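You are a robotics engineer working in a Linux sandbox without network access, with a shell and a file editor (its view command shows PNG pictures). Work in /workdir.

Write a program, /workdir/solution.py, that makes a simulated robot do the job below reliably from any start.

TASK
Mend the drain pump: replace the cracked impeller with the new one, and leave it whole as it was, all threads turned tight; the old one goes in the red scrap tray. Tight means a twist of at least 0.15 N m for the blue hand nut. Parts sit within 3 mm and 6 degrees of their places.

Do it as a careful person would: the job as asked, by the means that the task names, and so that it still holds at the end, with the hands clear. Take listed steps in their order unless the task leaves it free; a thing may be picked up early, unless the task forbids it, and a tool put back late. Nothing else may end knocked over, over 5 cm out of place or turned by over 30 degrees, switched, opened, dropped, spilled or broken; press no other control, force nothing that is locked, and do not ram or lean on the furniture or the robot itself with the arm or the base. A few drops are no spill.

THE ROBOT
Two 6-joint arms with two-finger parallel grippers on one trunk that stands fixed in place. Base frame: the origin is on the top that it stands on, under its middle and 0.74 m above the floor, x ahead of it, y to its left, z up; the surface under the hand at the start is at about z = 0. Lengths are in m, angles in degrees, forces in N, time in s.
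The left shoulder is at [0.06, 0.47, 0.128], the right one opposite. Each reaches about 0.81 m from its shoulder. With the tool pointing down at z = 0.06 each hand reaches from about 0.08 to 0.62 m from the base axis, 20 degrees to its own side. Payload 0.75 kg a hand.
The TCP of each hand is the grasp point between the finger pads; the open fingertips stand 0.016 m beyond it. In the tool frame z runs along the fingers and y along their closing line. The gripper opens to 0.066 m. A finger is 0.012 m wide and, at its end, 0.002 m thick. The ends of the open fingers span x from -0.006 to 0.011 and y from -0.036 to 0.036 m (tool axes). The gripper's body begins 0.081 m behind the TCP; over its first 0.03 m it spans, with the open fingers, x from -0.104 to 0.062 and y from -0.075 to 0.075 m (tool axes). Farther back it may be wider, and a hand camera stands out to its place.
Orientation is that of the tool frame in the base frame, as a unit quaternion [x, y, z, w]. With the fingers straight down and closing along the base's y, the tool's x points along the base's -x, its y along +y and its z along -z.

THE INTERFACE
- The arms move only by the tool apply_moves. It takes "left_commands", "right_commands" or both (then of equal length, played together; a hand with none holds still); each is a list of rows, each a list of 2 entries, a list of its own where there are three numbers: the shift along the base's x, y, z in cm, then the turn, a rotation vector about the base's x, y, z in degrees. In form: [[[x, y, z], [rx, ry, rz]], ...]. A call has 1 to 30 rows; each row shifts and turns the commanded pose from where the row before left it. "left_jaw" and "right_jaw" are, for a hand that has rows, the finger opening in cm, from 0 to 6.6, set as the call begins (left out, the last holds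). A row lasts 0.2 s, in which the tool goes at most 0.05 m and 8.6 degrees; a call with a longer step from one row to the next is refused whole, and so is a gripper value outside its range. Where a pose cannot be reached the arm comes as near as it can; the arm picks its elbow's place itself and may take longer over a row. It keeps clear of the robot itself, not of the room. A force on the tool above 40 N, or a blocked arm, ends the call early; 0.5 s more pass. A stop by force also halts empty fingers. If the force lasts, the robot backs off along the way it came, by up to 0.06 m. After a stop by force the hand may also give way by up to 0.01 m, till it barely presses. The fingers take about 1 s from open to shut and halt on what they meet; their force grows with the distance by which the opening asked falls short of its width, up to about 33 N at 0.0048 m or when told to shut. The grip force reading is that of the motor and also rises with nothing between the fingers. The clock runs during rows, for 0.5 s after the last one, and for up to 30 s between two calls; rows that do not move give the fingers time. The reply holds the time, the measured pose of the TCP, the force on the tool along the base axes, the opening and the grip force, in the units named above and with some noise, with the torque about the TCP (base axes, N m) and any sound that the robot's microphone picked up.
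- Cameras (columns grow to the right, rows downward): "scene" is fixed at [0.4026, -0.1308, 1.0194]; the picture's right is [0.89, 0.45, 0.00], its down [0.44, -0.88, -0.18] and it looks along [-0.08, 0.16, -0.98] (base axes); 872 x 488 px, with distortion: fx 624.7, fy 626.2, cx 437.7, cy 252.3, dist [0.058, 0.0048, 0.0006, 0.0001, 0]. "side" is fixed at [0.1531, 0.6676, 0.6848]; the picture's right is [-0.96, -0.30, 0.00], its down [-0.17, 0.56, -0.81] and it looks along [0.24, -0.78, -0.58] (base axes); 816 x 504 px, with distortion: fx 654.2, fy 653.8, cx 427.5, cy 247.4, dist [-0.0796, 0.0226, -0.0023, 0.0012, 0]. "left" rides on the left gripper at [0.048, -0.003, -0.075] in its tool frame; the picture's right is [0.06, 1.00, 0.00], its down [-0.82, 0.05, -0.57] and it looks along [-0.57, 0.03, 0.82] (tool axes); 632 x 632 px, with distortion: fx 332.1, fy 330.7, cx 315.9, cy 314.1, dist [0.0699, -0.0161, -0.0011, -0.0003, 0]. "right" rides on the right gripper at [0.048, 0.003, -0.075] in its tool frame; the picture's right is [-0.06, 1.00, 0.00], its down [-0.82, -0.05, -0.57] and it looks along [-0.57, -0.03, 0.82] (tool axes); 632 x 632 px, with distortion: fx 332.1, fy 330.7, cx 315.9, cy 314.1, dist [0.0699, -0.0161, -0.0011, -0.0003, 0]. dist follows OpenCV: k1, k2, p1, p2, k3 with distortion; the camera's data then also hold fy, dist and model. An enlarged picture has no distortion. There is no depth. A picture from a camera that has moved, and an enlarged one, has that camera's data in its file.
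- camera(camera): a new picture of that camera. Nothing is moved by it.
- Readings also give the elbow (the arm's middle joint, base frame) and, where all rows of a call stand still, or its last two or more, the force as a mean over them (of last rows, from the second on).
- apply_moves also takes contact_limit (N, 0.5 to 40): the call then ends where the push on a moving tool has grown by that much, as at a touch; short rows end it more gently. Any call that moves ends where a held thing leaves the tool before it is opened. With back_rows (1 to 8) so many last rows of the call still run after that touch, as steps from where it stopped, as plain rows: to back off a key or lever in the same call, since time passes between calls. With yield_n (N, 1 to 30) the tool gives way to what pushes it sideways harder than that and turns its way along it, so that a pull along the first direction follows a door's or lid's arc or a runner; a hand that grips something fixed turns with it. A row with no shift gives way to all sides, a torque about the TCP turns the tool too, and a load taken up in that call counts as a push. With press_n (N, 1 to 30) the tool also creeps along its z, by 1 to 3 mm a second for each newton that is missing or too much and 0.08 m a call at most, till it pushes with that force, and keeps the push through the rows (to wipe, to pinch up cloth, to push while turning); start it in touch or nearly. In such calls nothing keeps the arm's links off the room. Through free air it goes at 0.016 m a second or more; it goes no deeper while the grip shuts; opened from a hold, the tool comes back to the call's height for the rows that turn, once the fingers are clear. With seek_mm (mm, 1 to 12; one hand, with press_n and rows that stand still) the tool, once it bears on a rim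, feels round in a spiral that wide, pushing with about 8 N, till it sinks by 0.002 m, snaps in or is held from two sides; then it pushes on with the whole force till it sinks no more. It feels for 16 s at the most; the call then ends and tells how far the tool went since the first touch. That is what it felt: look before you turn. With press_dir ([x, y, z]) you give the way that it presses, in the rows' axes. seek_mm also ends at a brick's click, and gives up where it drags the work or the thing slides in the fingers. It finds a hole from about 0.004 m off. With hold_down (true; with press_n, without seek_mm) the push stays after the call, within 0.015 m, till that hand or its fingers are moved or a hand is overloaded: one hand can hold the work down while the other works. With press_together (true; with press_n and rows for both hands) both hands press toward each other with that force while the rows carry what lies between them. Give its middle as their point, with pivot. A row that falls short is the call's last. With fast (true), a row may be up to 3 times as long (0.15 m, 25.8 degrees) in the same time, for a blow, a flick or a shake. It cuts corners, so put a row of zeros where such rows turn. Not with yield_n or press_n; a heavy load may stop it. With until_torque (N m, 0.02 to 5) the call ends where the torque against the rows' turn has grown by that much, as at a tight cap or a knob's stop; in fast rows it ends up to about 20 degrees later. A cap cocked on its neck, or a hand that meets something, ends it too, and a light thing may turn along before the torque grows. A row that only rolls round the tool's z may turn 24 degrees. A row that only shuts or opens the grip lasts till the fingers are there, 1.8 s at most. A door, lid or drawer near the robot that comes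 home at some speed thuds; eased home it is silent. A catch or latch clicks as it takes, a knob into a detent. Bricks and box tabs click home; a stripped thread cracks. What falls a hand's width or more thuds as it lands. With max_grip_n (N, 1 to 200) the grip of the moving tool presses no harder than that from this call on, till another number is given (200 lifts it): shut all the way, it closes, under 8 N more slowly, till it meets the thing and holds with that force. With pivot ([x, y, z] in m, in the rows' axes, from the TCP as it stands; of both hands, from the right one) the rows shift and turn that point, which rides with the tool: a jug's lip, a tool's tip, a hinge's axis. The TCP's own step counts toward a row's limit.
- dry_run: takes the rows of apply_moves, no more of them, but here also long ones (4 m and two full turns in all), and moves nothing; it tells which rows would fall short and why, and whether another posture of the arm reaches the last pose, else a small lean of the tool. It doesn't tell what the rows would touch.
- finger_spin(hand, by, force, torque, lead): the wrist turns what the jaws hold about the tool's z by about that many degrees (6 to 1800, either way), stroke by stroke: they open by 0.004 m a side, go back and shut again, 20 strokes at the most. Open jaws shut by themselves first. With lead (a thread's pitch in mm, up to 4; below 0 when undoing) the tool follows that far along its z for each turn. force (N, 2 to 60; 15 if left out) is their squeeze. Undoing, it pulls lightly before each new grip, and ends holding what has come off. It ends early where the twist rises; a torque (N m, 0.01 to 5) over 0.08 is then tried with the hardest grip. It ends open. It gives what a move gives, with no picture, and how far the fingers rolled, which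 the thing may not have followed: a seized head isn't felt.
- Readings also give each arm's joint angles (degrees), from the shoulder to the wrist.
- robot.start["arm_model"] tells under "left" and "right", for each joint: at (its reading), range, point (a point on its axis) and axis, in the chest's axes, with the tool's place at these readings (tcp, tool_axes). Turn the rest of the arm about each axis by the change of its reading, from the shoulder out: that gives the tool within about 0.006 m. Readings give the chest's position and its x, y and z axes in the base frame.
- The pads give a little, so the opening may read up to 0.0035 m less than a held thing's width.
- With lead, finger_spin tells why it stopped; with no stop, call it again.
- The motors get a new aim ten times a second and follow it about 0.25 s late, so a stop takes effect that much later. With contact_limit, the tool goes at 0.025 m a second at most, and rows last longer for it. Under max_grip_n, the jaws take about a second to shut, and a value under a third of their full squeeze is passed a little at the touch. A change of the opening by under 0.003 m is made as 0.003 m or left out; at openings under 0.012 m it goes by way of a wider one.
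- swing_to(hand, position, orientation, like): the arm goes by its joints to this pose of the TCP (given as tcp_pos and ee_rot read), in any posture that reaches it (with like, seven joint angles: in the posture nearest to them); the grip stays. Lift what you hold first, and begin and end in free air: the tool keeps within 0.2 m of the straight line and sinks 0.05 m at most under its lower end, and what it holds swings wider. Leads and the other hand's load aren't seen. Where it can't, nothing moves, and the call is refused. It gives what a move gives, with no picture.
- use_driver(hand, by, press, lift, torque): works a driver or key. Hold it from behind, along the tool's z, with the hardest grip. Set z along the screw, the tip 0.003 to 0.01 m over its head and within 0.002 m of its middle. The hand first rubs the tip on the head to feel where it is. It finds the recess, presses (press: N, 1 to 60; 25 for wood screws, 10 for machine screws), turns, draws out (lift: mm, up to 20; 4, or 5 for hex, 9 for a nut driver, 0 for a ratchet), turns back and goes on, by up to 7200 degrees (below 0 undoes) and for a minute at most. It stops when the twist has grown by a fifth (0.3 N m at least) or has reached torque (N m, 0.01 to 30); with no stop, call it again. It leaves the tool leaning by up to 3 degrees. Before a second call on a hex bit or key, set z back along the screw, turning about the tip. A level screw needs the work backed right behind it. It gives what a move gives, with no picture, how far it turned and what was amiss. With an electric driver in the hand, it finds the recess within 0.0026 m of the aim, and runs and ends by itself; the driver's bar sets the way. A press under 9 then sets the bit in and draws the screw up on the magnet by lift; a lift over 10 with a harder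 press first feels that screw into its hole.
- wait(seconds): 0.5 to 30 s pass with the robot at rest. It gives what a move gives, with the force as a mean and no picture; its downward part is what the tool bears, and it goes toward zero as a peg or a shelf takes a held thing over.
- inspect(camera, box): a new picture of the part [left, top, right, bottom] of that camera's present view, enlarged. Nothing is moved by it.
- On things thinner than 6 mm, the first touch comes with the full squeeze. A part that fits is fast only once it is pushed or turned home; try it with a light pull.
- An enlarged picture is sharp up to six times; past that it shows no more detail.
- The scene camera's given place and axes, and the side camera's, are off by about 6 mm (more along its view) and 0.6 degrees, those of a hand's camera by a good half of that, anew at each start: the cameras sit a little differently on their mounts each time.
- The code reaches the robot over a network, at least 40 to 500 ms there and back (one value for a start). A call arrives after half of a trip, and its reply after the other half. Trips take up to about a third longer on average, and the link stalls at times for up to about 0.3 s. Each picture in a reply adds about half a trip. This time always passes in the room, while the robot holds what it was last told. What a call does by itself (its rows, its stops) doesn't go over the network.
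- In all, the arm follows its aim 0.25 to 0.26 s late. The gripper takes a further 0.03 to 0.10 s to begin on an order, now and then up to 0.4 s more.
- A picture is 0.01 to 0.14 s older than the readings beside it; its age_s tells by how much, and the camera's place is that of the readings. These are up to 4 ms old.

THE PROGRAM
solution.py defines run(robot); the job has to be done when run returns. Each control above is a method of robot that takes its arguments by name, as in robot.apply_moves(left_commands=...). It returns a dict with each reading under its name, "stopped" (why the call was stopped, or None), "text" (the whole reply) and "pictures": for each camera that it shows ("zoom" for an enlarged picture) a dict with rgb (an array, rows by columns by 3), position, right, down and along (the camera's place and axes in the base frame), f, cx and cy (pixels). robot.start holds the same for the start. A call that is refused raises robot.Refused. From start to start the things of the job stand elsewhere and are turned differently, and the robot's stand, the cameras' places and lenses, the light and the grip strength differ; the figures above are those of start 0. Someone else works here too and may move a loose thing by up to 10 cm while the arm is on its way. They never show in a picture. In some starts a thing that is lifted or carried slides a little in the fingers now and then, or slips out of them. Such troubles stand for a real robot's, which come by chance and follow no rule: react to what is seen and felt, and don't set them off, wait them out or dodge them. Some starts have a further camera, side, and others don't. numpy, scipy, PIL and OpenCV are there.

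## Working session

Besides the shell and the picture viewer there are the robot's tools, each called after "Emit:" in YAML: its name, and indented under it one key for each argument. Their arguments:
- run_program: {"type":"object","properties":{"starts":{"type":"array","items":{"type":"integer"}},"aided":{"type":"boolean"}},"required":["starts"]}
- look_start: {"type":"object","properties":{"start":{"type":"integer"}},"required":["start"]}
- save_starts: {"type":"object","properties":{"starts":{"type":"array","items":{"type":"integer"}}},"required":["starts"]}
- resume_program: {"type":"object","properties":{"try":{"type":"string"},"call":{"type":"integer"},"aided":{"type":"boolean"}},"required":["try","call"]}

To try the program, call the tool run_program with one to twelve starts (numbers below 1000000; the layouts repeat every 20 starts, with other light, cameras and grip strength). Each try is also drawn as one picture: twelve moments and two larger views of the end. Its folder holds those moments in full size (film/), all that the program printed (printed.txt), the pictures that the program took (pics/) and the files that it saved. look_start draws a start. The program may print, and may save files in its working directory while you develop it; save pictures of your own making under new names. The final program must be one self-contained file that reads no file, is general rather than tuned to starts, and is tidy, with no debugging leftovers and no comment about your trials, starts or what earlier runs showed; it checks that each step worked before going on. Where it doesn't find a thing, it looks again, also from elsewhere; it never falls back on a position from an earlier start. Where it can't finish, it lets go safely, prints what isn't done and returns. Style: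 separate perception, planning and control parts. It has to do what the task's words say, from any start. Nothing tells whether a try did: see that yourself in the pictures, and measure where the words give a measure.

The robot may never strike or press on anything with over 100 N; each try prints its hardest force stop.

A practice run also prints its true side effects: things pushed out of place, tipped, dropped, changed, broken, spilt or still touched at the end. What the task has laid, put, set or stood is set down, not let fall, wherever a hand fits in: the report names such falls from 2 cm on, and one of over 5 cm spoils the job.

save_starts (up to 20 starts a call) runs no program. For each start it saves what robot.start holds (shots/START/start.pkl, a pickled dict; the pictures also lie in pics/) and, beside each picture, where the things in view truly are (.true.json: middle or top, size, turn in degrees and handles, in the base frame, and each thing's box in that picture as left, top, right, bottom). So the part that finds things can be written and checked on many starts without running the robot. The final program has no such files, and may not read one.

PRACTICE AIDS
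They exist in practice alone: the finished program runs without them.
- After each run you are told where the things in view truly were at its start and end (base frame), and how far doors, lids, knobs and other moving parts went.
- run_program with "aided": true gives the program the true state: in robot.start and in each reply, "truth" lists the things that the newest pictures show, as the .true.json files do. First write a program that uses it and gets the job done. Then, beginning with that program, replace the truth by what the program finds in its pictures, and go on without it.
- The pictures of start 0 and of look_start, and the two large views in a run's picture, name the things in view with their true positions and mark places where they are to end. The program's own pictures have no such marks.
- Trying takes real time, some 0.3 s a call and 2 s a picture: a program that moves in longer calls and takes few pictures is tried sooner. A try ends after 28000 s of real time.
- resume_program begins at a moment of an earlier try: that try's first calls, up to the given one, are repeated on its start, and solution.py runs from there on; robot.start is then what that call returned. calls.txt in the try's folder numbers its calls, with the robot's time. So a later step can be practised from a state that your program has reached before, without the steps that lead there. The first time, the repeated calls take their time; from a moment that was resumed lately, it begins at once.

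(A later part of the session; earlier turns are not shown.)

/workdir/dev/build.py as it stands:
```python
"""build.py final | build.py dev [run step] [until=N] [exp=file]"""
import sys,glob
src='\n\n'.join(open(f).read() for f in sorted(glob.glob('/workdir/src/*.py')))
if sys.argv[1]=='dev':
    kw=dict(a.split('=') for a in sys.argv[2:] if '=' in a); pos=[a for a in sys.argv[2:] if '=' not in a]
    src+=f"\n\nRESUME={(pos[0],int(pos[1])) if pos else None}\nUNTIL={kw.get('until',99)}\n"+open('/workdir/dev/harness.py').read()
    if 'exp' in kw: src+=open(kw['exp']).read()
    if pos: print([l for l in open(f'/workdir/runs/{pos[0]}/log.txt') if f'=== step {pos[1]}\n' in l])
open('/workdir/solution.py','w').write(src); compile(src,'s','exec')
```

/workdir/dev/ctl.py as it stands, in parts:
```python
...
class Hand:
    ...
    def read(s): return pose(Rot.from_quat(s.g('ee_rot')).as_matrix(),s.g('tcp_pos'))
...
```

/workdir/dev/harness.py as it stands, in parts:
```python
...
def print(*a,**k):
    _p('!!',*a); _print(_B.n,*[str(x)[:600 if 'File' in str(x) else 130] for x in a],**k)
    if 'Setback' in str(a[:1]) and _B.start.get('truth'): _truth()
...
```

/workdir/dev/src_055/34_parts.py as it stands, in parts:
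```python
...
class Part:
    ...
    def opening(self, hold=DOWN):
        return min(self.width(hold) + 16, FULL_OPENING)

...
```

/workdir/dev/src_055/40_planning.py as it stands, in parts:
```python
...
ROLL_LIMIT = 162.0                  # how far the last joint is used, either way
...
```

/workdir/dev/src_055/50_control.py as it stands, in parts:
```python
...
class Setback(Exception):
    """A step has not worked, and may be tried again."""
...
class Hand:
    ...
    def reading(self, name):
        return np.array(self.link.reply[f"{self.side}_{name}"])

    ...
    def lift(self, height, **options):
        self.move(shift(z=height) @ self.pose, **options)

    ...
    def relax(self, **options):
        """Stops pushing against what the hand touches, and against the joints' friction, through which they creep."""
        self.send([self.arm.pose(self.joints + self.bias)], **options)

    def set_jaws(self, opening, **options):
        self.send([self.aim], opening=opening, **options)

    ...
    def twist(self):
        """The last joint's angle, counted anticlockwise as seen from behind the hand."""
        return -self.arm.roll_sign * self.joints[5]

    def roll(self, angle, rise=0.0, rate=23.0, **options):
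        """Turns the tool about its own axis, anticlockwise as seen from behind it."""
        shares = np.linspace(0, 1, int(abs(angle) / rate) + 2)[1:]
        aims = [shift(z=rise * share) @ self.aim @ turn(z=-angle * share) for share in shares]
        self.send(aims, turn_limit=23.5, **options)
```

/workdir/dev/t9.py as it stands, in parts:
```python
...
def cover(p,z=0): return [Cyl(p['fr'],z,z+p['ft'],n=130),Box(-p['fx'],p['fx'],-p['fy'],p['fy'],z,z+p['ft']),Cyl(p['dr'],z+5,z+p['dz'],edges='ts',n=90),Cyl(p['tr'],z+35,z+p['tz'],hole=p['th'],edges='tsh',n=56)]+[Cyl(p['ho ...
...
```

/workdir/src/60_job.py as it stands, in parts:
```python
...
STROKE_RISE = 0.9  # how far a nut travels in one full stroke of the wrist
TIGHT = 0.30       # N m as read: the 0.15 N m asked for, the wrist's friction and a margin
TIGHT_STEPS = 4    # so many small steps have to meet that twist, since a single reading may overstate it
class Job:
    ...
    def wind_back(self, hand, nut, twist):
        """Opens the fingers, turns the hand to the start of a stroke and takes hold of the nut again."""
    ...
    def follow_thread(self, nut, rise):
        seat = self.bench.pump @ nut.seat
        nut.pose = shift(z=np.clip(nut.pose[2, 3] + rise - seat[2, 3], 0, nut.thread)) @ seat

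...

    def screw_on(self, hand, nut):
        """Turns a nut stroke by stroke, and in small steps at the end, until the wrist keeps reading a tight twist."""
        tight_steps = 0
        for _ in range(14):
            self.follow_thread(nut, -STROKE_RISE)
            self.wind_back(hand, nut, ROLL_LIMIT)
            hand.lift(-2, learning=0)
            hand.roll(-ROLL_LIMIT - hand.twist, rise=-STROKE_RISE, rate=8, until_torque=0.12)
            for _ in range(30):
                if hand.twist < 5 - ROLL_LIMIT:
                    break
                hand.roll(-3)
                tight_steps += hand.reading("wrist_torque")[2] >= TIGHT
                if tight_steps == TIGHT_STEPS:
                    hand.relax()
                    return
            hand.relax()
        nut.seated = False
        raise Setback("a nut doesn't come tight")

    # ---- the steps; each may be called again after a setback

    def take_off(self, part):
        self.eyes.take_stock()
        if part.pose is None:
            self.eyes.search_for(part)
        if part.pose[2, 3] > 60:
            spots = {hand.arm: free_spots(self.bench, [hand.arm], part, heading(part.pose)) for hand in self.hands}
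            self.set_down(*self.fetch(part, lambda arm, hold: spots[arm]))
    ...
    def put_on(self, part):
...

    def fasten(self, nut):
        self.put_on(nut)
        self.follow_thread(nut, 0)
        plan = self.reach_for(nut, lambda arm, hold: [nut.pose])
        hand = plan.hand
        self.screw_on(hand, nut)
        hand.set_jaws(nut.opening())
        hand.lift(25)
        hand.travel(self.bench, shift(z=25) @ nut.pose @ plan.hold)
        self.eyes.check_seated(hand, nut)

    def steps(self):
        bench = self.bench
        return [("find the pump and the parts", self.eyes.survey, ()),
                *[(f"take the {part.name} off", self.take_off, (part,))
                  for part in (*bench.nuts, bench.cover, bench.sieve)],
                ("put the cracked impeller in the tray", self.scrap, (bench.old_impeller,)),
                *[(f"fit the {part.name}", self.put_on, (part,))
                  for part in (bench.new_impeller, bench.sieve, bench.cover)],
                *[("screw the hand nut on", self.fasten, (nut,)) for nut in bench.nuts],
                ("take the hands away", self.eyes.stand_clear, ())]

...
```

```bash
cd /workdir/dev; python3 - <<'E'
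from ed import *
s=open('/workdir/src/60_job.py').read()
a=s.index('    def screw_on(self, hand, nut):'); b=s.index('    # ---- the steps; each may')
s=s[:a]+'''    def turn_tight(self, hand, tight_steps):
        """Turns the nut in the fingers in small steps. Tells whether so many of them met a tight twist."""
        for _ in range(30):
            if not tight_steps or hand.twist < 5 - ROLL_LIMIT:
                break
            hand.roll(-3)
            if hand.reading("wrist_torque")[2] >= TIGHT:
                tight_steps -= 1
        hand.relax()
        return not tight_steps

    def screw_on(self, hand, nut, tight_steps=1):
        """Turns a nut stroke by stroke, until it bears firmly on the cover."""
        for _ in range(14):
            self.follow_thread(nut, -STROKE_RISE)
            self.wind_back(hand, nut, ROLL_LIMIT)
            hand.lift(-2, learning=0)
            hand.roll(-ROLL_LIMIT - hand.twist, rise=-STROKE_RISE, rate=8, until_torque=0.12)
            if self.turn_tight(hand, tight_steps):
                return
        nut.seated = False
        raise Setback("a nut doesn't come tight")

    def tighten(self, hand, nut):
        """Goes over a nut again with both of them on, since one nut slackens as the other is screwed down."""
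        self.wind_back(hand, nut, 0)
        if not self.turn_tight(hand, TIGHT_STEPS):
            self.screw_on(hand, nut, TIGHT_STEPS)

'''+s[b:]
s=s.replace('''    def fasten(self, nut):
        self.put_on(nut)''','''    def fasten(self, nut, turning):
        self.put_on(nut)''').replace('''        self.screw_on(hand, nut)
        hand.set_jaws(nut.opening())''','''        turning(hand, nut)
        hand.set_jaws(nut.opening())''').replace('''                *[("screw the hand nut on", self.fasten, (nut,)) for nut in bench.nuts],
''','''                *[("screw the hand nut on", self.fasten, (nut, self.screw_on)) for nut in bench.nuts],
                *[("tighten the hand nut", self.fasten, (nut, self.tighten)) for nut in bench.nuts],
''')
open('/workdir/src/60_job.py','w').write(s)
E
cd /workdir; diff dev/src_055/60_job.py src/60_job.py; sed -n 1,30p src/10_geometry.py; python3 dev/build.py dev exp=dev/e_final_tight.py; awk 'length>120' src/*.py | wc -l
```

```text
191a192
> TIGHT_STEPS = 4    # so many small steps have to meet that twist, since a single reading may overstate it
378,379c379,391
<     def screw_on(self, hand, nut):
<         """Turns a nut stroke by stroke, and in small steps at the end, until the wrist reads a tight twist."""
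---
>     def turn_tight(self, hand, tight_steps):
>         """Turns the nut in the fingers in small steps. Tells whether so many of them met a tight twist."""
>         for _ in range(30):
>             if not tight_steps or hand.twist < 5 - ROLL_LIMIT:
>                 break
>             hand.roll(-3)
>             if hand.reading("wrist_torque")[2] >= TIGHT:
>                 tight_steps -= 1
>         hand.relax()
>         return not tight_steps
> 
>     def screw_on(self, hand, nut, tight_steps=1):
>         """Turns a nut stroke by stroke, until it bears firmly on the cover."""
385,392c397,398
<             for _ in range(24):
<                 if hand.twist < 5 - ROLL_LIMIT:
<                     break
<                 hand.roll(-3)
<                 if hand.reading("wrist_torque")[2] >= TIGHT:
<                     hand.relax()
<                     return
<             hand.relax()
---
>             if self.turn_tight(hand, tight_steps):
>                 return
395a402,407
>     def tighten(self, hand, nut):
>         """Goes over a nut again with both of them on, since one nut slackens as the other is screwed down."""
>         self.wind_back(hand, nut, 0)
>         if not self.turn_tight(hand, TIGHT_STEPS):
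>             self.screw_on(hand, nut, TIGHT_STEPS)
> 
430c442
<     def fasten(self, nut):
---
>     def fasten(self, nut, turning):
435c447
<         self.screw_on(hand, nut)
---
>         turning(hand, nut)
449c461,462
<                 *[("screw the hand nut on", self.fasten, (nut,)) for nut in bench.nuts],
---
>                 *[("screw the hand nut on", self.fasten, (nut, self.screw_on)) for nut in bench.nuts],
>                 *[("tighten the hand nut", self.fasten, (nut, self.tighten)) for nut in bench.nuts],
"""Mend the drain pump.

The two hand nuts, the cover and the sieve are taken off and set down, the cracked impeller goes
into the scrap tray, the new one goes on the shaft, and the pump is closed again.

Lengths are in millimetres and angles in degrees. A pose is a 4 x 4 matrix, in the robot's base
frame unless its name says otherwise.
"""
from copy import copy
from dataclasses import dataclass, replace
from functools import cached_property
from heapq import heapify, heappop, heappush
from itertools import accumulate, product
from typing import Callable

import cv2
import numpy as np
from scipy.spatial import ConvexHull
from scipy.spatial.transform import Rotation


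# ======================================================================================
# Geometry
# ======================================================================================

DOWN = np.diag([-1.0, 1.0, -1.0, 1.0])  # the tool with its fingers pointing down


def shift(x=0.0, y=0.0, z=0.0):
    pose = np.eye(4)
0
```

Emit:
run_program:
  starts: [184,185,175,176,178,180,181,182,186,151,152,147]
  aided: true

```text
start 184: the program ran to its end; ended at 1068 s after 905 calls; force stops 0; side effects: none; picture: runs/063_start184/film.png
truly, at the start (base frame, m): new impeller middle [0.406, -0.033, 0.014], turned -80.0 degrees; fluff sieve middle [0.33, 0.05, 0.103], turned -90.0 degrees; pump cover middle [0.33, 0.05, 0.121], turned -90.0 degrees; blue hand nut middle [0.33, 0.116, 0.113], turned -90.0 degrees; blue hand nut middle [0.33, -0.016, 0.113], turned -90.0 degrees; red scrap tray top [0.261, -0.156, 0.003], turned 116.0 degrees; red scrap tray middle [0.261, -0.156, 0.018], turned 116.0 degrees; leaflet middle [0.604, 0.085, 0.133], turned -87.0 degrees
truly, at the end (base frame, m): new impeller middle [0.33, 0.05, 0.092], turned -150.0 degrees; fluff sieve middle [0.329, 0.051, 0.103], turned -90.0 degrees; pump cover middle [0.329, 0.05, 0.121], turned -90.0 degrees; blue hand nut middle [0.33, 0.116, 0.113], turned 96.0 degrees; blue hand nut middle [0.33, -0.016, 0.113], turned -151.0 degrees; cracked impeller middle [0.264, -0.158, 0.018], turned -124.0 degrees; red scrap tray top [0.261, -0.156, 0.003], turned 116.0 degrees; red scrap tray middle [0.261, -0.156, 0.018], turned 116.0 degrees
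left: overturn 27 slope 0.0100 friction 0.035 -> held 0.27; max read 0.30
right: overturn 28 slope 0.0107 friction 0.032 -> held 0.30; max read 0.35

start 185: the program ran to its end; ended at 1393 s after 961 calls; force stops 0; side effects: none; picture: runs/063_start185/film.png
truly, at the start (base frame, m): new impeller middle [0.169, -0.043, 0.014], turned -121.0 degrees; fluff sieve middle [0.28, 0.1, 0.103], turned -90.0 degrees; pump cover middle [0.28, 0.1, 0.121], turned -90.0 degrees; blue hand nut middle [0.28, 0.166, 0.113], turned -90.0 degrees; blue hand nut middle [0.28, 0.034, 0.113], turned -90.0 degrees; red scrap tray top [0.28, -0.24, 0.003], turned -90.0 degrees; red scrap tray middle [0.28, -0.24, 0.018], turned -90.0 degrees; leaflet middle [0.571, 0.014, 0.133], turned -95.0 degrees
truly, at the end (base frame, m): new impeller middle [0.28, 0.1, 0.092], turned -152.0 degrees; fluff sieve middle [0.28, 0.099, 0.103], turned -90.0 degrees; pump cover middle [0.281, 0.099, 0.121], turned -90.0 degrees; blue hand nut middle [0.28, 0.166, 0.113], turned 123.0 degrees; blue hand nut middle [0.28, 0.034, 0.113], turned -138.0 degrees; cracked impeller middle [0.28, -0.241, 0.018], turned -152.0 degrees; red scrap tray top [0.28, -0.24, 0.003], turned -90.0 degrees; red scrap tray middle [0.28, -0.24, 0.018], turned -90.0 degrees
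left: overturn 31 slope 0.0107 friction 0.048 -> held 0.33; max read 0.37
left: overturn 28 slope 0.0093 friction 0.040 -> held 0.26; max read 0.31

start 175: the program ran to its end; ended at 1412 s after 956 calls; force stops 0; side effects: none; picture: runs/063_start175/film.png
truly, at the start (base frame, m): new impeller middle [0.322, -0.166, 0.014], turned -58.0 degrees; fluff sieve middle [0.33, 0.05, 0.103], turned -90.0 degrees; pump cover middle [0.33, 0.05, 0.121], turned -90.0 degrees; blue hand nut middle [0.33, 0.116, 0.113], turned -90.0 degrees; blue hand nut middle [0.33, -0.016, 0.113], turned -90.0 degrees; red scrap tray top [0.33, -0.29, 0.003], turned -90.0 degrees; red scrap tray middle [0.33, -0.29, 0.018], turned -90.0 degrees; leaflet middle [0.617, 0.112, 0.133], turned -110.0 degrees
truly, at the end (base frame, m): new impeller middle [0.33, 0.05, 0.092], turned -31.0 degrees; fluff sieve middle [0.33, 0.051, 0.103], turned -90.0 degrees; pump cover middle [0.331, 0.05, 0.121], turned -90.0 degrees; blue hand nut middle [0.33, 0.116, 0.113], turned -148.0 degrees; blue hand nut middle [0.33, -0.016, 0.113], turned 104.0 degrees; cracked impeller middle [0.329, -0.29, 0.018], turned -149.0 degrees; red scrap tray top [0.33, -0.29, 0.003], turned -90.0 degrees; red scrap tray middle [0.33, -0.29, 0.018], turned -90.0 degrees
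left: overturn 27 slope 0.0120 friction 0.030 -> held 0.32; max read 0.32
right: overturn 28 slope 0.0112 friction 0.044 -> held 0.31; max read 0.36

start 176: the program ran to its end; ended at 1500 s after 931 calls; force stops 0; side effects: none; picture: runs/063_start176/film.png
truly, at the start (base frame, m): new impeller middle [0.301, -0.085, 0.014], turned 68.0 degrees; fluff sieve middle [0.28, 0.05, 0.103], turned -90.0 degrees; pump cover middle [0.28, 0.05, 0.121], turned -90.0 degrees; blue hand nut middle [0.28, 0.116, 0.113], turned -90.0 degrees; blue hand nut middle [0.28, -0.016, 0.113], turned -90.0 degrees; red scrap tray top [0.331, -0.247, 0.003], turned 138.0 degrees; red scrap tray middle [0.331, -0.247, 0.018], turned 138.0 degrees; leaflet middle [0.57, 0.105, 0.133], turned -86.0 degrees
truly, at the end (base frame, m): new impeller middle [0.28, 0.051, 0.092], turned 31.0 degrees; fluff sieve middle [0.28, 0.049, 0.103], turned -90.0 degrees; pump cover middle [0.281, 0.049, 0.121], turned -90.0 degrees; blue hand nut middle [0.28, 0.116, 0.113], turned -124.0 degrees; blue hand nut middle [0.28, -0.016, 0.113], turned -144.0 degrees; cracked impeller middle [0.331, -0.246, 0.018], turned -133.0 degrees; red scrap tray top [0.331, -0.247, 0.003], turned 138.0 degrees; red scrap tray middle [0.331, -0.247, 0.018], turned 138.0 degrees
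left: overturn 31 slope 0.0122 friction 0.050 -> held 0.38; max read 0.38
right: overturn 32 slope 0.0105 friction 0.028 -> held 0.33; max read 0.33

start 178: the program ran to its end; ended at 1333 s after 889 calls; force stops 0; side effects: none; picture: runs/063_start178/film.png
truly, at the start (base frame, m): new impeller middle [0.431, 0.03, 0.014], turned -37.0 degrees; fluff sieve middle [0.33, 0.1, 0.103], turned -90.0 degrees; pump cover middle [0.33, 0.1, 0.121], turned -90.0 degrees; blue hand nut middle [0.33, 0.166, 0.113], turned -90.0 degrees; blue hand nut middle [0.33, 0.034, 0.113], turned -90.0 degrees; red scrap tray top [0.33, -0.111, 0.003], turned -6.0 degrees; red scrap tray middle [0.33, -0.111, 0.018], turned -6.0 degrees; leaflet middle [0.674, 0.188, 0.133], turned -76.0 degrees
truly, at the end (base frame, m): new impeller middle [0.33, 0.1, 0.092], turned 32.0 degrees; fluff sieve middle [0.331, 0.1, 0.103], turned -90.0 degrees; pump cover middle [0.329, 0.099, 0.121], turned -90.0 degrees; blue hand nut middle [0.33, 0.166, 0.113], turned 96.0 degrees; blue hand nut middle [0.33, 0.034, 0.113], turned 14.0 degrees; cracked impeller middle [0.332, -0.117, 0.018], turned -159.0 degrees; red scrap tray top [0.33, -0.111, 0.003], turned -6.0 degrees
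left: overturn 30 slope 0.0102 friction 0.031 -> held 0.31; max read 0.36
left: overturn 28 slope 0.0097 friction 0.046 -> held 0.27; max read 0.35

start 180: the program ran to its end; ended at 1223 s after 1018 calls; force stops 0; side effects: none; picture: runs/063_start180/film.png
truly, at the start (base frame, m): new impeller middle [0.47, -0.011, 0.014], turned -56.0 degrees; fluff sieve middle [0.33, 0.05, 0.103], turned -90.0 degrees; pump cover middle [0.33, 0.05, 0.121], turned -90.0 degrees; blue hand nut middle [0.33, 0.116, 0.113], turned -90.0 degrees; blue hand nut middle [0.33, -0.016, 0.113], turned -90.0 degrees; red scrap tray top [0.441, -0.142, 0.003], turned -90.0 degrees; red scrap tray middle [0.441, -0.142, 0.018], turned -90.0 degrees
truly, at the end (base frame, m): new impeller middle [0.33, 0.05, 0.092], turned -89.0 degrees; fluff sieve middle [0.329, 0.051, 0.103], turned -91.0 degrees; pump cover middle [0.331, 0.05, 0.121], turned -90.0 degrees; blue hand nut middle [0.33, 0.116, 0.113], turned -136.0 degrees; blue hand nut middle [0.33, -0.016, 0.113], turned -118.0 degrees; cracked impeller middle [0.443, -0.143, 0.018], turned -152.0 degrees; red scrap tray top [0.441, -0.142, 0.003], turned -90.0 degrees
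left: overturn 31 slope 0.0093 friction 0.054 -> held 0.29; max read 0.36
right: overturn 35 slope 0.0093 friction 0.040 -> held 0.33; max read 0.45

start 181: the program ran to its end; ended at 1061 s after 912 calls; force stops 0; side effects: none; picture: runs/063_start181/film.png
truly, at the start (base frame, m): new impeller middle [0.227, -0.075, 0.014], turned 140.0 degrees; fluff sieve middle [0.33, 0.05, 0.103], turned -90.0 degrees; pump cover middle [0.33, 0.05, 0.121], turned -90.0 degrees; blue hand nut middle [0.33, 0.116, 0.113], turned -90.0 degrees; blue hand nut middle [0.33, -0.016, 0.113], turned -90.0 degrees; red scrap tray top [0.417, -0.151, 0.003], turned 41.0 degrees; red scrap tray middle [0.417, -0.151, 0.018], turned 41.0 degrees; leaflet middle [0.657, -0.02, 0.133], turned -83.0 degrees
truly, at the end (base frame, m): new impeller middle [0.331, 0.05, 0.092], turned -150.0 degrees; fluff sieve middle [0.329, 0.05, 0.103], turned -90.0 degrees; pump cover middle [0.33, 0.05, 0.121], turned -90.0 degrees; blue hand nut middle [0.33, 0.116, 0.113], turned -125.0 degrees; blue hand nut middle [0.33, -0.016, 0.113], turned -121.0 degrees; cracked impeller middle [0.422, -0.152, 0.018], turned -141.0 degrees; red scrap tray top [0.417, -0.151, 0.003], turned 41.0 degrees; red scrap tray middle [0.417, -0.151, 0.018], turned 41.0 degrees
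left: overturn 28 slope 0.0090 friction 0.039 -> held 0.25; max read 0.27
right: overturn 30 slope 0.0092 friction 0.046 -> held 0.28; max read 0.34

start 182: the program ran to its end; ended at 1095 s after 906 calls; force stops 0; side effects: none; picture: runs/063_start182/film.png
truly, at the start (base frame, m): new impeller middle [0.097, -0.111, 0.014], turned 160.0 degrees; fluff sieve middle [0.28, 0.05, 0.103], turned -90.0 degrees; pump cover middle [0.28, 0.05, 0.121], turned -90.0 degrees; blue hand nut middle [0.28, 0.116, 0.113], turned -90.0 degrees; blue hand nut middle [0.28, -0.016, 0.113], turned -90.0 degrees; red scrap tray top [0.28, -0.29, 0.003], turned -90.0 degrees; red scrap tray middle [0.28, -0.29, 0.018], turned -90.0 degrees; leaflet middle [0.66, 0.093, 0.133], turned -88.0 degrees
truly, at the end (base frame, m): new impeller middle [0.28, 0.05, 0.092], turned -150.0 degrees; fluff sieve middle [0.281, 0.05, 0.103], turned -90.0 degrees; pump cover middle [0.28, 0.051, 0.121], turned -91.0 degrees; blue hand nut middle [0.28, 0.116, 0.113], turned -95.0 degrees; blue hand nut middle [0.28, -0.016, 0.113], turned -171.0 degrees; cracked impeller middle [0.28, -0.289, 0.018], turned -117.0 degrees; red scrap tray top [0.28, -0.29, 0.003], turned -90.0 degrees; red scrap tray middle [0.28, -0.29, 0.018], turned -90.0 degrees
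left: overturn 27 slope 0.0103 friction 0.033 -> held 0.28; max read 0.33
right: overturn 32 slope 0.0091 friction 0.031 -> held 0.29; max read 0.33

start 186: the program ran to its end; ended at 1391 s after 909 calls; force stops 0; side effects: none; picture: runs/063_start186/film.png
truly, at the start (base frame, m): new impeller middle [0.237, -0.052, 0.014], turned 159.0 degrees; fluff sieve middle [0.33, 0.0, 0.103], turned -90.0 degrees; pump cover middle [0.33, 0.0, 0.121], turned -90.0 degrees; blue hand nut middle [0.33, 0.066, 0.113], turned -90.0 degrees; blue hand nut middle [0.33, -0.066, 0.113], turned -90.0 degrees; red scrap tray top [0.439, -0.184, 0.003], turned -97.0 degrees; red scrap tray middle [0.439, -0.184, 0.018], turned -97.0 degrees
truly, at the end (base frame, m): new impeller middle [0.33, 0.001, 0.092], turned 150.0 degrees; fluff sieve middle [0.33, 0.001, 0.103], turned -89.0 degrees; pump cover middle [0.331, 0.0, 0.121], turned -90.0 degrees; blue hand nut middle [0.33, 0.066, 0.113], turned -148.0 degrees; blue hand nut middle [0.33, -0.066, 0.113], turned -141.0 degrees; cracked impeller middle [0.445, -0.183, 0.018], turned -98.0 degrees; red scrap tray top [0.439, -0.184, 0.003], turned -97.0 degrees; red scrap tray middle [0.439, -0.184, 0.018], turned -97.0 degrees
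left: overturn 31 slope 0.0102 friction 0.030 -> held 0.32; max read 0.34
right: overturn 30 slope 0.0116 friction 0.027 -> held 0.35; max read 0.36

start 151: the program ran to its end; ended at 1096 s after 899 calls; force stops 0; side effects: none; picture: runs/063_start151/film.png
truly, at the start (base frame, m): new impeller middle [0.155, 0.133, 0.014], turned 165.0 degrees; fluff sieve middle [0.28, 0.1, 0.103], turned -90.0 degrees; pump cover middle [0.28, 0.1, 0.121], turned -90.0 degrees; blue hand nut middle [0.28, 0.166, 0.113], turned -90.0 degrees; blue hand nut middle [0.28, 0.034, 0.113], turned -90.0 degrees; red scrap tray top [0.28, -0.24, 0.003], turned -90.0 degrees; red scrap tray middle [0.28, -0.24, 0.018], turned -90.0 degrees; leaflet middle [0.62, -0.031, 0.133], turned -79.0 degrees
truly, at the end (base frame, m): new impeller middle [0.281, 0.1, 0.092], turned 151.0 degrees; fluff sieve middle [0.28, 0.1, 0.103], turned -90.0 degrees; pump cover middle [0.281, 0.099, 0.121], turned -90.0 degrees; blue hand nut middle [0.28, 0.166, 0.113], turned -123.0 degrees; blue hand nut middle [0.28, 0.034, 0.113], turned -24.0 degrees; cracked impeller middle [0.284, -0.238, 0.018], turned -150.0 degrees; red scrap tray top [0.28, -0.24, 0.003], turned -90.0 degrees; red scrap tray middle [0.28, -0.24, 0.018], turned -90.0 degrees
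left: overturn 30 slope 0.0100 friction 0.047 -> held 0.30; max read 0.37
left: overturn 25 slope 0.0115 friction 0.036 -> held 0.29; max read 0.32

start 152: the program ran to its end; ended at 1240 s after 879 calls; force stops 0; side effects: none; picture: runs/063_start152/film.png
truly, at the start (base frame, m): new impeller middle [0.127, 0.081, 0.014], turned 35.0 degrees; fluff sieve middle [0.28, 0.1, 0.103], turned -90.0 degrees; pump cover middle [0.28, 0.1, 0.121], turned -90.0 degrees; blue hand nut middle [0.28, 0.166, 0.113], turned -90.0 degrees; blue hand nut middle [0.28, 0.034, 0.113], turned -90.0 degrees; red scrap tray top [0.28, -0.24, 0.003], turned -90.0 degrees; red scrap tray middle [0.28, -0.24, 0.018], turned -90.0 degrees; leaflet middle [0.526, 0.021, 0.133], turned -108.0 degrees
truly, at the end (base frame, m): new impeller middle [0.28, 0.099, 0.092], turned 30.0 degrees; fluff sieve middle [0.28, 0.1, 0.103], turned -90.0 degrees; pump cover middle [0.281, 0.1, 0.121], turned -90.0 degrees; blue hand nut middle [0.28, 0.166, 0.113], turned -145.0 degrees; blue hand nut middle [0.28, 0.034, 0.113], turned -21.0 degrees; cracked impeller middle [0.283, -0.242, 0.018], turned -151.0 degrees; red scrap tray top [0.28, -0.24, 0.003], turned -90.0 degrees; red scrap tray middle [0.28, -0.24, 0.018], turned -90.0 degrees
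left: overturn 30 slope 0.0109 friction 0.054 -> held 0.33; max read 0.39
left: overturn 27 slope 0.0098 friction 0.034 -> held 0.27; max read 0.31

start 147: the program ran to its end; ended at 1263 s after 1009 calls; force stops 0; side effects: none; picture: runs/063_start147/film.png
truly, at the start (base frame, m): new impeller middle [0.409, 0.072, 0.014], turned -115.0 degrees; fluff sieve middle [0.28, 0.1, 0.103], turned -90.0 degrees; pump cover middle [0.28, 0.1, 0.121], turned -90.0 degrees; blue hand nut middle [0.28, 0.166, 0.113], turned -90.0 degrees; blue hand nut middle [0.28, 0.034, 0.113], turned -90.0 degrees; red scrap tray top [0.28, -0.24, 0.003], turned -90.0 degrees; red scrap tray middle [0.28, -0.24, 0.018], turned -90.0 degrees; leaflet middle [0.596, 0.177, 0.133], turned -95.0 degrees
truly, at the end (base frame, m): new impeller middle [0.28, 0.099, 0.092], turned 90.0 degrees; fluff sieve middle [0.28, 0.1, 0.103], turned -91.0 degrees; pump cover middle [0.28, 0.1, 0.121], turned -90.0 degrees; blue hand nut middle [0.28, 0.166, 0.113], turned -146.0 degrees; blue hand nut middle [0.28, 0.034, 0.113], turned 7.0 degrees; cracked impeller middle [0.287, -0.24, 0.018], turned -152.0 degrees; red scrap tray top [0.28, -0.24, 0.003], turned -90.0 degrees; red scrap tray middle [0.28, -0.24, 0.018], turned -90.0 degrees
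384 Setback: the sieve isn't where it was.
447 Setback: the left hand was held up (stopped in row 5 (left hand): the held thing left the tool; the commanded pose is now the meas
479 Setback: the left hand was held up (stopped in row 4 (left hand): the held thing left the tool; the commanded pose is now the meas
left: overturn 31 slope 0.0097 friction 0.049 -> held 0.30; max read 0.33
left: overturn 33 slope 0.0104 friction 0.049 -> held 0.34; max read 0.42
```

```bash
cd /workdir; python3 dev/build.py final; cp solution.py dev/sol_064.py; rm -rf dev/src_064; cp -r src dev/src_064; wc solution.py; awk 'length>120' solution.py | wc -l; grep -h "TRUTH" runs/06[23]*/log.txt | cut -c1-420 | head -8
```

```text
 1908 10656 91418 solution.py
0
 561  745.6 TRUTH [('impeller', [280, 100, 92], 91.0, 0), ('ff sieve', [280, 100, 103], -91.0, 0), ('mp cover', [281, 99, 121], -90.0, 0), ('hand nut', [280, 166, 113], -118.0, 0), ('hand nut', [264, 369, 13], -15.0, 0), ('impeller', [287, -241, 18], -152.0, 0), ('rap tray', [280, -240, 18], -90.0, 0)]
 430  500.6 TRUTH [('impeller', [280, 100, 92], 149.0, 0), ('ff sieve', [280, 99, 103], -90.0, 0), ('mp cover', [280, 99, 121], -90.0, 0), ('hand nut', [262, 257, 13], -166.0, 0), ('hand nut', [424, 239, 13], -14.0, 0), ('impeller', [283, -247, 18], -154.0, 0), ('rap tray', [280, -240, 18], -90.0, 0)]
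 354  534.8 TRUTH [('impeller', [231, -137, 14], -57.0, 0), ('ff sieve', [399, 235, 15], -90.0, 0), ('mp cover', [136, 95, 27], -90.0, 0), ('hand nut', [257, 237, 13], 155.0, 0), ('hand nut', [178, -84, 13], -155.0, 0), ('impeller', [330, -289, 18], -150.0, 0), ('rap tray', [330, -290, 18], -90.0, 0)]
 371  558.3 TRUTH [('impeller', [330, 99, 92], 31.0, 0), ('ff sieve', [162, 68, 15], -91.0, 0), ('mp cover', [443, 261, 27], -90.0, 0), ('hand nut', [144, 163, 13], -169.0, 0), ('hand nut', [321, 302, 13], -13.0, 0), ('impeller', [333, -110, 18], -156.0, 0), ('rap tray', [330, -111, 18], -6.0, 0)]
 398  582.0 TRUTH [('impeller', [280, 99, 92], -151.0, 0), ('ff sieve', [280, 99, 103], -90.0, 0), ('mp cover', [538, 373, 27], -88.0, 0), ('hand nut', [362, 280, 13], -151.0, 0), ('hand nut', [100, 182, 13], -49.0, 0), ('impeller', [279, -244, 18], -152.0, 0), ('rap tray', [280, -240, 18], -90.0, 0)]
 385  488.7 TRUTH [('impeller', [280, 99, 92], 90.0, 0), ('ff sieve', [64, 80, 15], -93.0, 0), ('mp cover', [113, 214, 27], -91.0, 0), ('hand nut', [405, 247, 13], -169.0, 0), ('hand nut', [322, 288, 13], -18.0, 0), ('impeller', [287, -240, 18], -152.0, 0), ('rap tray', [280, -240, 18], -90.0, 0)]
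 448  568.9 TRUTH [('impeller', [280, 99, 92], 90.0, 0), ('ff sieve', [280, 100, 103], -91.0, 0), ('mp cover', [91, 197, 27], -93.0, 0), ('hand nut', [405, 247, 13], -169.0, 0), ('hand nut', [322, 288, 13], -18.0, 0), ('impeller', [287, -240, 18], -152.0, 0), ('rap tray', [280, -240, 18], -90.0, 0)]
 480  608.5 TRUTH [('impeller', [280, 99, 92], 90.0, 0), ('ff sieve', [280, 100, 103], -91.0, 0), ('mp cover', [93, 190, 27], -92.0, 0), ('hand nut', [405, 247, 13], -169.0, 0), ('hand nut', [322, 288, 13], -18.0, 0), ('impeller', [287, -240, 18], -152.0, 0), ('rap tray', [280, -240, 18], -90.0, 0)]
```

Emit:
run_program:
  starts: [187,188,189,190,191,192,193,194,195,196,197,198]

```text
start 187: the program ran to its end; ended at 1066 s after 837 calls; force stops 0; side effects: none; picture: runs/064_start187/film.png
truly, at the start (base frame, m): new impeller middle [0.409, 0.072, 0.014], turned -115.0 degrees; fluff sieve middle [0.28, 0.1, 0.103], turned -90.0 degrees; pump cover middle [0.28, 0.1, 0.121], turned -90.0 degrees; blue hand nut middle [0.28, 0.166, 0.113], turned -90.0 degrees; blue hand nut middle [0.28, 0.034, 0.113], turned -90.0 degrees; red scrap tray top [0.28, -0.24, 0.003], turned -90.0 degrees; red scrap tray middle [0.28, -0.24, 0.018], turned -90.0 degrees; leaflet middle [0.596, 0.177, 0.133], turned -95.0 degrees
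truly, at the end (base frame, m): new impeller middle [0.28, 0.099, 0.092], turned 91.0 degrees; fluff sieve middle [0.28, 0.1, 0.103], turned -90.0 degrees; pump cover middle [0.279, 0.099, 0.121], turned -90.0 degrees; blue hand nut middle [0.28, 0.166, 0.113], turned 116.0 degrees; blue hand nut middle [0.28, 0.034, 0.113], turned 18.0 degrees; cracked impeller middle [0.287, -0.237, 0.018], turned -152.0 degrees; red scrap tray top [0.28, -0.24, 0.003], turned -90.0 degrees; red scrap tray middle [0.28, -0.24, 0.018], turned -90.0 degrees
The pump is mended.

start 188: the program ran to its end; ended at 1315 s after 792 calls; force stops 0; side effects: none; picture: runs/064_start188/film.png
truly, at the start (base frame, m): new impeller middle [0.1, 0.106, 0.014], turned -21.0 degrees; fluff sieve middle [0.23, 0.1, 0.103], turned -90.0 degrees; pump cover middle [0.23, 0.1, 0.121], turned -90.0 degrees; blue hand nut middle [0.23, 0.166, 0.113], turned -90.0 degrees; blue hand nut middle [0.23, 0.034, 0.113], turned -90.0 degrees; red scrap tray top [0.23, -0.24, 0.003], turned -90.0 degrees; leaflet middle [0.48, 0.2, 0.133], turned -104.0 degrees; red scrap tray middle [0.23, -0.24, 0.018], turned -90.0 degrees
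truly, at the end (base frame, m): new impeller middle [0.229, 0.1, 0.092], turned -29.0 degrees; fluff sieve middle [0.231, 0.1, 0.103], turned -90.0 degrees; pump cover middle [0.23, 0.099, 0.121], turned -90.0 degrees; blue hand nut middle [0.23, 0.166, 0.113], turned -110.0 degrees; blue hand nut middle [0.23, 0.034, 0.113], turned 26.0 degrees; cracked impeller middle [0.232, -0.242, 0.018], turned -154.0 degrees; red scrap tray top [0.23, -0.24, 0.003], turned -90.0 degrees; red scrap tray middle [0.23, -0.24, 0.018], turned -90.0 degrees; leaflet middle [0.48, 0.2, 0.133], turned -104.0 degrees
Setback: the new impeller isn't where it was.
The pump is mended.

start 189: the program ran to its end; ended at 942 s after 718 calls; force stops 0; side effects: none; picture: runs/064_start189/film.png
truly, at the start (base frame, m): new impeller middle [0.292, -0.039, 0.014], turned -57.0 degrees; fluff sieve middle [0.28, 0.1, 0.103], turned -90.0 degrees; pump cover middle [0.28, 0.1, 0.121], turned -90.0 degrees; blue hand nut middle [0.28, 0.166, 0.113], turned -90.0 degrees; blue hand nut middle [0.28, 0.034, 0.113], turned -90.0 degrees; red scrap tray top [0.28, -0.24, 0.003], turned -90.0 degrees; red scrap tray middle [0.28, -0.24, 0.018], turned -90.0 degrees; leaflet middle [0.607, 0.159, 0.133], turned -101.0 degrees
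truly, at the end (base frame, m): new impeller middle [0.281, 0.1, 0.092], turned -29.0 degrees; fluff sieve middle [0.281, 0.1, 0.103], turned -90.0 degrees; pump cover middle [0.28, 0.099, 0.121], turned -90.0 degrees; blue hand nut middle [0.28, 0.166, 0.113], turned -152.0 degrees; blue hand nut middle [0.28, 0.034, 0.113], turned 21.0 degrees; cracked impeller middle [0.287, -0.244, 0.018], turned -152.0 degrees; red scrap tray top [0.28, -0.24, 0.003], turned -90.0 degrees; red scrap tray middle [0.28, -0.24, 0.018], turned -90.0 degrees
The pump is mended.

start 190: the program ran to its end; ended at 936 s after 695 calls; force stops 0; side effects: none; picture: runs/064_start190/film.png
truly, at the start (base frame, m): new impeller middle [0.391, 0.104, 0.014], turned 138.0 degrees; fluff sieve middle [0.28, 0.1, 0.103], turned -90.0 degrees; pump cover middle [0.28, 0.1, 0.121], turned -90.0 degrees; blue hand nut middle [0.28, 0.166, 0.113], turned -90.0 degrees; blue hand nut middle [0.28, 0.034, 0.113], turned -90.0 degrees; red scrap tray top [0.28, -0.24, 0.003], turned -90.0 degrees; red scrap tray middle [0.28, -0.24, 0.018], turned -90.0 degrees; leaflet middle [0.605, -0.023, 0.133], turned -97.0 degrees
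truly, at the end (base frame, m): new impeller middle [0.281, 0.1, 0.092], turned -31.0 degrees; fluff sieve middle [0.28, 0.099, 0.103], turned -90.0 degrees; pump cover middle [0.28, 0.101, 0.121], turned -90.0 degrees; blue hand nut middle [0.28, 0.166, 0.113], turned 99.0 degrees; blue hand nut middle [0.28, 0.034, 0.113], turned 25.0 degrees; cracked impeller middle [0.279, -0.251, 0.018], turned -158.0 degrees; red scrap tray top [0.28, -0.24, 0.003], turned -90.0 degrees; red scrap tray middle [0.28, -0.24, 0.018], turned -90.0 degrees
The pump is mended.

start 191: the program ran to its end; ended at 1126 s after 730 calls; force stops 0; side effects: none; picture: runs/064_start191/film.png
truly, at the start (base frame, m): new impeller middle [0.155, 0.133, 0.014], turned 165.0 degrees; fluff sieve middle [0.28, 0.1, 0.103], turned -90.0 degrees; pump cover middle [0.28, 0.1, 0.121], turned -90.0 degrees; blue hand nut middle [0.28, 0.166, 0.113], turned -90.0 degrees; blue hand nut middle [0.28, 0.034, 0.113], turned -90.0 degrees; red scrap tray top [0.28, -0.24, 0.003], turned -90.0 degrees; red scrap tray middle [0.28, -0.24, 0.018], turned -90.0 degrees; leaflet middle [0.62, -0.031, 0.133], turned -79.0 degrees
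truly, at the end (base frame, m): new impeller middle [0.28, 0.1, 0.092], turned 150.0 degrees; fluff sieve middle [0.28, 0.099, 0.103], turned -90.0 degrees; pump cover middle [0.28, 0.1, 0.121], turned -90.0 degrees; blue hand nut middle [0.28, 0.166, 0.113], turned -121.0 degrees; blue hand nut middle [0.28, 0.034, 0.113], turned 25.0 degrees; cracked impeller middle [0.279, -0.241, 0.018], turned -151.0 degrees; red scrap tray top [0.28, -0.24, 0.003], turned -90.0 degrees; red scrap tray middle [0.28, -0.24, 0.018], turned -90.0 degrees
The pump is mended.

start 192: the program ran to its end; ended at 1076 s after 708 calls; force stops 0; side effects: none; picture: runs/064_start192/film.png
truly, at the start (base frame, m): new impeller middle [0.127, 0.081, 0.014], turned 35.0 degrees; fluff sieve middle [0.28, 0.1, 0.103], turned -90.0 degrees; pump cover middle [0.28, 0.1, 0.121], turned -90.0 degrees; blue hand nut middle [0.28, 0.166, 0.113], turned -90.0 degrees; blue hand nut middle [0.28, 0.034, 0.113], turned -90.0 degrees; red scrap tray top [0.28, -0.24, 0.003], turned -90.0 degrees; red scrap tray middle [0.28, -0.24, 0.018], turned -90.0 degrees; leaflet middle [0.526, 0.021, 0.133], turned -108.0 degrees
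truly, at the end (base frame, m): new impeller middle [0.28, 0.099, 0.092], turned 30.0 degrees; fluff sieve middle [0.279, 0.1, 0.103], turned -90.0 degrees; pump cover middle [0.28, 0.099, 0.121], turned -90.0 degrees; blue hand nut middle [0.28, 0.166, 0.113], turned -143.0 degrees; blue hand nut middle [0.28, 0.034, 0.113], turned -3.0 degrees; cracked impeller middle [0.284, -0.242, 0.018], turned -152.0 degrees; red scrap tray top [0.28, -0.24, 0.003], turned -90.0 degrees; red scrap tray middle [0.28, -0.24, 0.018], turned -90.0 degrees
The pump is mended.

start 193: the program ran to its end; ended at 951 s after 734 calls; force stops 0; side effects: none; picture: runs/064_start193/film.png
truly, at the start (base frame, m): new impeller middle [0.322, -0.026, 0.014], turned -43.0 degrees; fluff sieve middle [0.28, 0.1, 0.103], turned -90.0 degrees; pump cover middle [0.28, 0.1, 0.121], turned -90.0 degrees; blue hand nut middle [0.28, 0.166, 0.113], turned -90.0 degrees; blue hand nut middle [0.28, 0.034, 0.113], turned -90.0 degrees; red scrap tray top [0.28, -0.24, 0.003], turned -90.0 degrees; red scrap tray middle [0.28, -0.24, 0.018], turned -90.0 degrees; leaflet middle [0.565, -0.02, 0.133], turned -85.0 degrees
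truly, at the end (base frame, m): new impeller middle [0.281, 0.1, 0.092], turned -30.0 degrees; fluff sieve middle [0.281, 0.1, 0.103], turned -90.0 degrees; pump cover middle [0.28, 0.1, 0.121], turned -90.0 degrees; blue hand nut middle [0.28, 0.166, 0.113], turned 97.0 degrees; blue hand nut middle [0.28, 0.034, 0.113], turned 24.0 degrees; cracked impeller middle [0.28, -0.245, 0.018], turned -152.0 degrees; red scrap tray top [0.28, -0.24, 0.003], turned -90.0 degrees; red scrap tray middle [0.28, -0.24, 0.018], turned -90.0 degrees
The pump is mended.

start 194: the program ran to its end; ended at 990 s after 759 calls; force stops 0; side effects: none; picture: runs/064_start194/film.png
truly, at the start (base frame, m): new impeller middle [0.152, -0.047, 0.014], turned -173.0 degrees; fluff sieve middle [0.18, 0.1, 0.103], turned -90.0 degrees; pump cover middle [0.18, 0.1, 0.121], turned -90.0 degrees; blue hand nut middle [0.18, 0.166, 0.113], turned -90.0 degrees; blue hand nut middle [0.18, 0.034, 0.113], turned -90.0 degrees; red scrap tray top [0.18, -0.24, 0.003], turned -90.0 degrees; leaflet middle [0.512, 0.081, 0.133], turned -78.0 degrees; red scrap tray middle [0.18, -0.24, 0.018], turned -90.0 degrees
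truly, at the end (base frame, m): new impeller middle [0.181, 0.1, 0.092], turned 150.0 degrees; fluff sieve middle [0.181, 0.1, 0.103], turned -90.0 degrees; pump cover middle [0.181, 0.099, 0.121], turned -90.0 degrees; blue hand nut middle [0.18, 0.166, 0.113], turned -107.0 degrees; blue hand nut middle [0.18, 0.034, 0.113], turned 14.0 degrees; cracked impeller middle [0.184, -0.236, 0.018], turned -170.0 degrees; red scrap tray top [0.18, -0.24, 0.003], turned -90.0 degrees; red scrap tray middle [0.18, -0.24, 0.018], turned -90.0 degrees
The pump is mended.

start 195: the program ran to its end; ended at 1017 s after 794 calls; force stops 0; side effects: none; picture: runs/064_start195/film.png
truly, at the start (base frame, m): new impeller middle [0.322, -0.166, 0.014], turned -58.0 degrees; fluff sieve middle [0.33, 0.05, 0.103], turned -90.0 degrees; pump cover middle [0.33, 0.05, 0.121], turned -90.0 degrees; blue hand nut middle [0.33, 0.116, 0.113], turned -90.0 degrees; blue hand nut middle [0.33, -0.016, 0.113], turned -90.0 degrees; red scrap tray top [0.33, -0.29, 0.003], turned -90.0 degrees; red scrap tray middle [0.33, -0.29, 0.018], turned -90.0 degrees; leaflet middle [0.617, 0.112, 0.133], turned -110.0 degrees
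truly, at the end (base frame, m): new impeller middle [0.33, 0.05, 0.092], turned -24.0 degrees; fluff sieve middle [0.33, 0.05, 0.103], turned -89.0 degrees; pump cover middle [0.331, 0.049, 0.121], turned -90.0 degrees; blue hand nut middle [0.33, 0.116, 0.113], turned -23.0 degrees; blue hand nut middle [0.33, -0.016, 0.113], turned 170.0 degrees; cracked impeller middle [0.327, -0.285, 0.018], turned -148.0 degrees; red scrap tray top [0.33, -0.29, 0.003], turned -90.0 degrees; red scrap tray middle [0.33, -0.29, 0.018], turned -90.0 degrees
The pump is mended.

start 196: the program ran to its end; ended at 1067 s after 770 calls; force stops 0; side effects: none; picture: runs/064_start196/film.png
truly, at the start (base frame, m): new impeller middle [0.301, -0.085, 0.014], turned 68.0 degrees; fluff sieve middle [0.28, 0.05, 0.103], turned -90.0 degrees; pump cover middle [0.28, 0.05, 0.121], turned -90.0 degrees; blue hand nut middle [0.28, 0.116, 0.113], turned -90.0 degrees; blue hand nut middle [0.28, -0.016, 0.113], turned -90.0 degrees; red scrap tray top [0.331, -0.247, 0.003], turned 138.0 degrees; red scrap tray middle [0.331, -0.247, 0.018], turned 138.0 degrees; leaflet middle [0.57, 0.105, 0.133], turned -86.0 degrees
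truly, at the end (base frame, m): new impeller middle [0.28, 0.05, 0.092], turned 31.0 degrees; fluff sieve middle [0.281, 0.05, 0.103], turned -90.0 degrees; pump cover middle [0.28, 0.05, 0.121], turned -90.0 degrees; blue hand nut middle [0.28, 0.116, 0.113], turned -110.0 degrees; blue hand nut middle [0.28, -0.016, 0.113], turned -134.0 degrees; cracked impeller middle [0.329, -0.249, 0.018], turned -132.0 degrees; red scrap tray top [0.331, -0.247, 0.003], turned 138.0 degrees; red scrap tray middle [0.331, -0.247, 0.018], turned 138.0 degrees
The pump is mended.

start 197: the program ran to its end; ended at 962 s after 750 calls; force stops 0; side effects: none; picture: runs/064_start197/film.png
truly, at the start (base frame, m): new impeller middle [0.305, -0.084, 0.014], turned -148.0 degrees; fluff sieve middle [0.23, 0.1, 0.103], turned -90.0 degrees; pump cover middle [0.23, 0.1, 0.121], turned -90.0 degrees; blue hand nut middle [0.23, 0.166, 0.113], turned -90.0 degrees; blue hand nut middle [0.23, 0.034, 0.113], turned -90.0 degrees; red scrap tray top [0.23, -0.24, 0.003], turned -90.0 degrees; red scrap tray middle [0.23, -0.24, 0.018], turned -90.0 degrees; leaflet middle [0.549, 0.016, 0.133], turned -72.0 degrees
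truly, at the end (base frame, m): new impeller middle [0.23, 0.1, 0.092], turned -90.0 degrees; fluff sieve middle [0.23, 0.1, 0.103], turned -90.0 degrees; pump cover middle [0.23, 0.099, 0.121], turned -90.0 degrees; blue hand nut middle [0.23, 0.166, 0.113], turned 141.0 degrees; blue hand nut middle [0.23, 0.034, 0.113], turned 16.0 degrees; cracked impeller middle [0.228, -0.234, 0.018], turned -148.0 degrees; red scrap tray top [0.23, -0.24, 0.003], turned -90.0 degrees; red scrap tray middle [0.23, -0.24, 0.018], turned -90.0 degrees
The pump is mended.

start 198: the program ran to its end; ended at 1314 s after 749 calls; force stops 0; side effects: none; picture: runs/064_start198/film.png
truly, at the start (base frame, m): new impeller middle [0.431, 0.03, 0.014], turned -37.0 degrees; fluff sieve middle [0.33, 0.1, 0.103], turned -90.0 degrees; pump cover middle [0.33, 0.1, 0.121], turned -90.0 degrees; blue hand nut middle [0.33, 0.166, 0.113], turned -90.0 degrees; blue hand nut middle [0.33, 0.034, 0.113], turned -90.0 degrees; red scrap tray top [0.33, -0.111, 0.003], turned -6.0 degrees; red scrap tray middle [0.33, -0.111, 0.018], turned -6.0 degrees; leaflet middle [0.674, 0.188, 0.133], turned -76.0 degrees
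truly, at the end (base frame, m): new impeller middle [0.33, 0.099, 0.092], turned 34.0 degrees; fluff sieve middle [0.33, 0.1, 0.103], turned -90.0 degrees; pump cover middle [0.33, 0.1, 0.121], turned -90.0 degrees; blue hand nut middle [0.33, 0.166, 0.113], turned -148.0 degrees; blue hand nut middle [0.33, 0.034, 0.113], turned -107.0 degrees; cracked impeller middle [0.332, -0.11, 0.018], turned -158.0 degrees; red scrap tray top [0.33, -0.111, 0.003], turned -6.0 degrees
Setback: the hand nut isn't where it was.
The pump is mended.
```

```bash
cd /workdir; grep -h "TRUTH" runs/0[2-5]*/log.txt 2>/dev/null | python3 -c "
import sys,ast,collections
c=collections.Counter()
for l in sys.stdin:
    try: t=ast.literal_eval(l[l.index('[('):])
    except Exception: continue
    imp=[x for x in t if x[0]=='impeller']
    if len(imp)==2 and min(x[1][2] for x in imp)==14: c[(max(x[1][2] for x in imp))]+=1
print(c)"; grep -h '"cracked' -A6 shots/184/pics/*.true.json | head
```

```text
Counter({92: 114, 18: 89, 14: 44, 102: 8, 22: 7})
```

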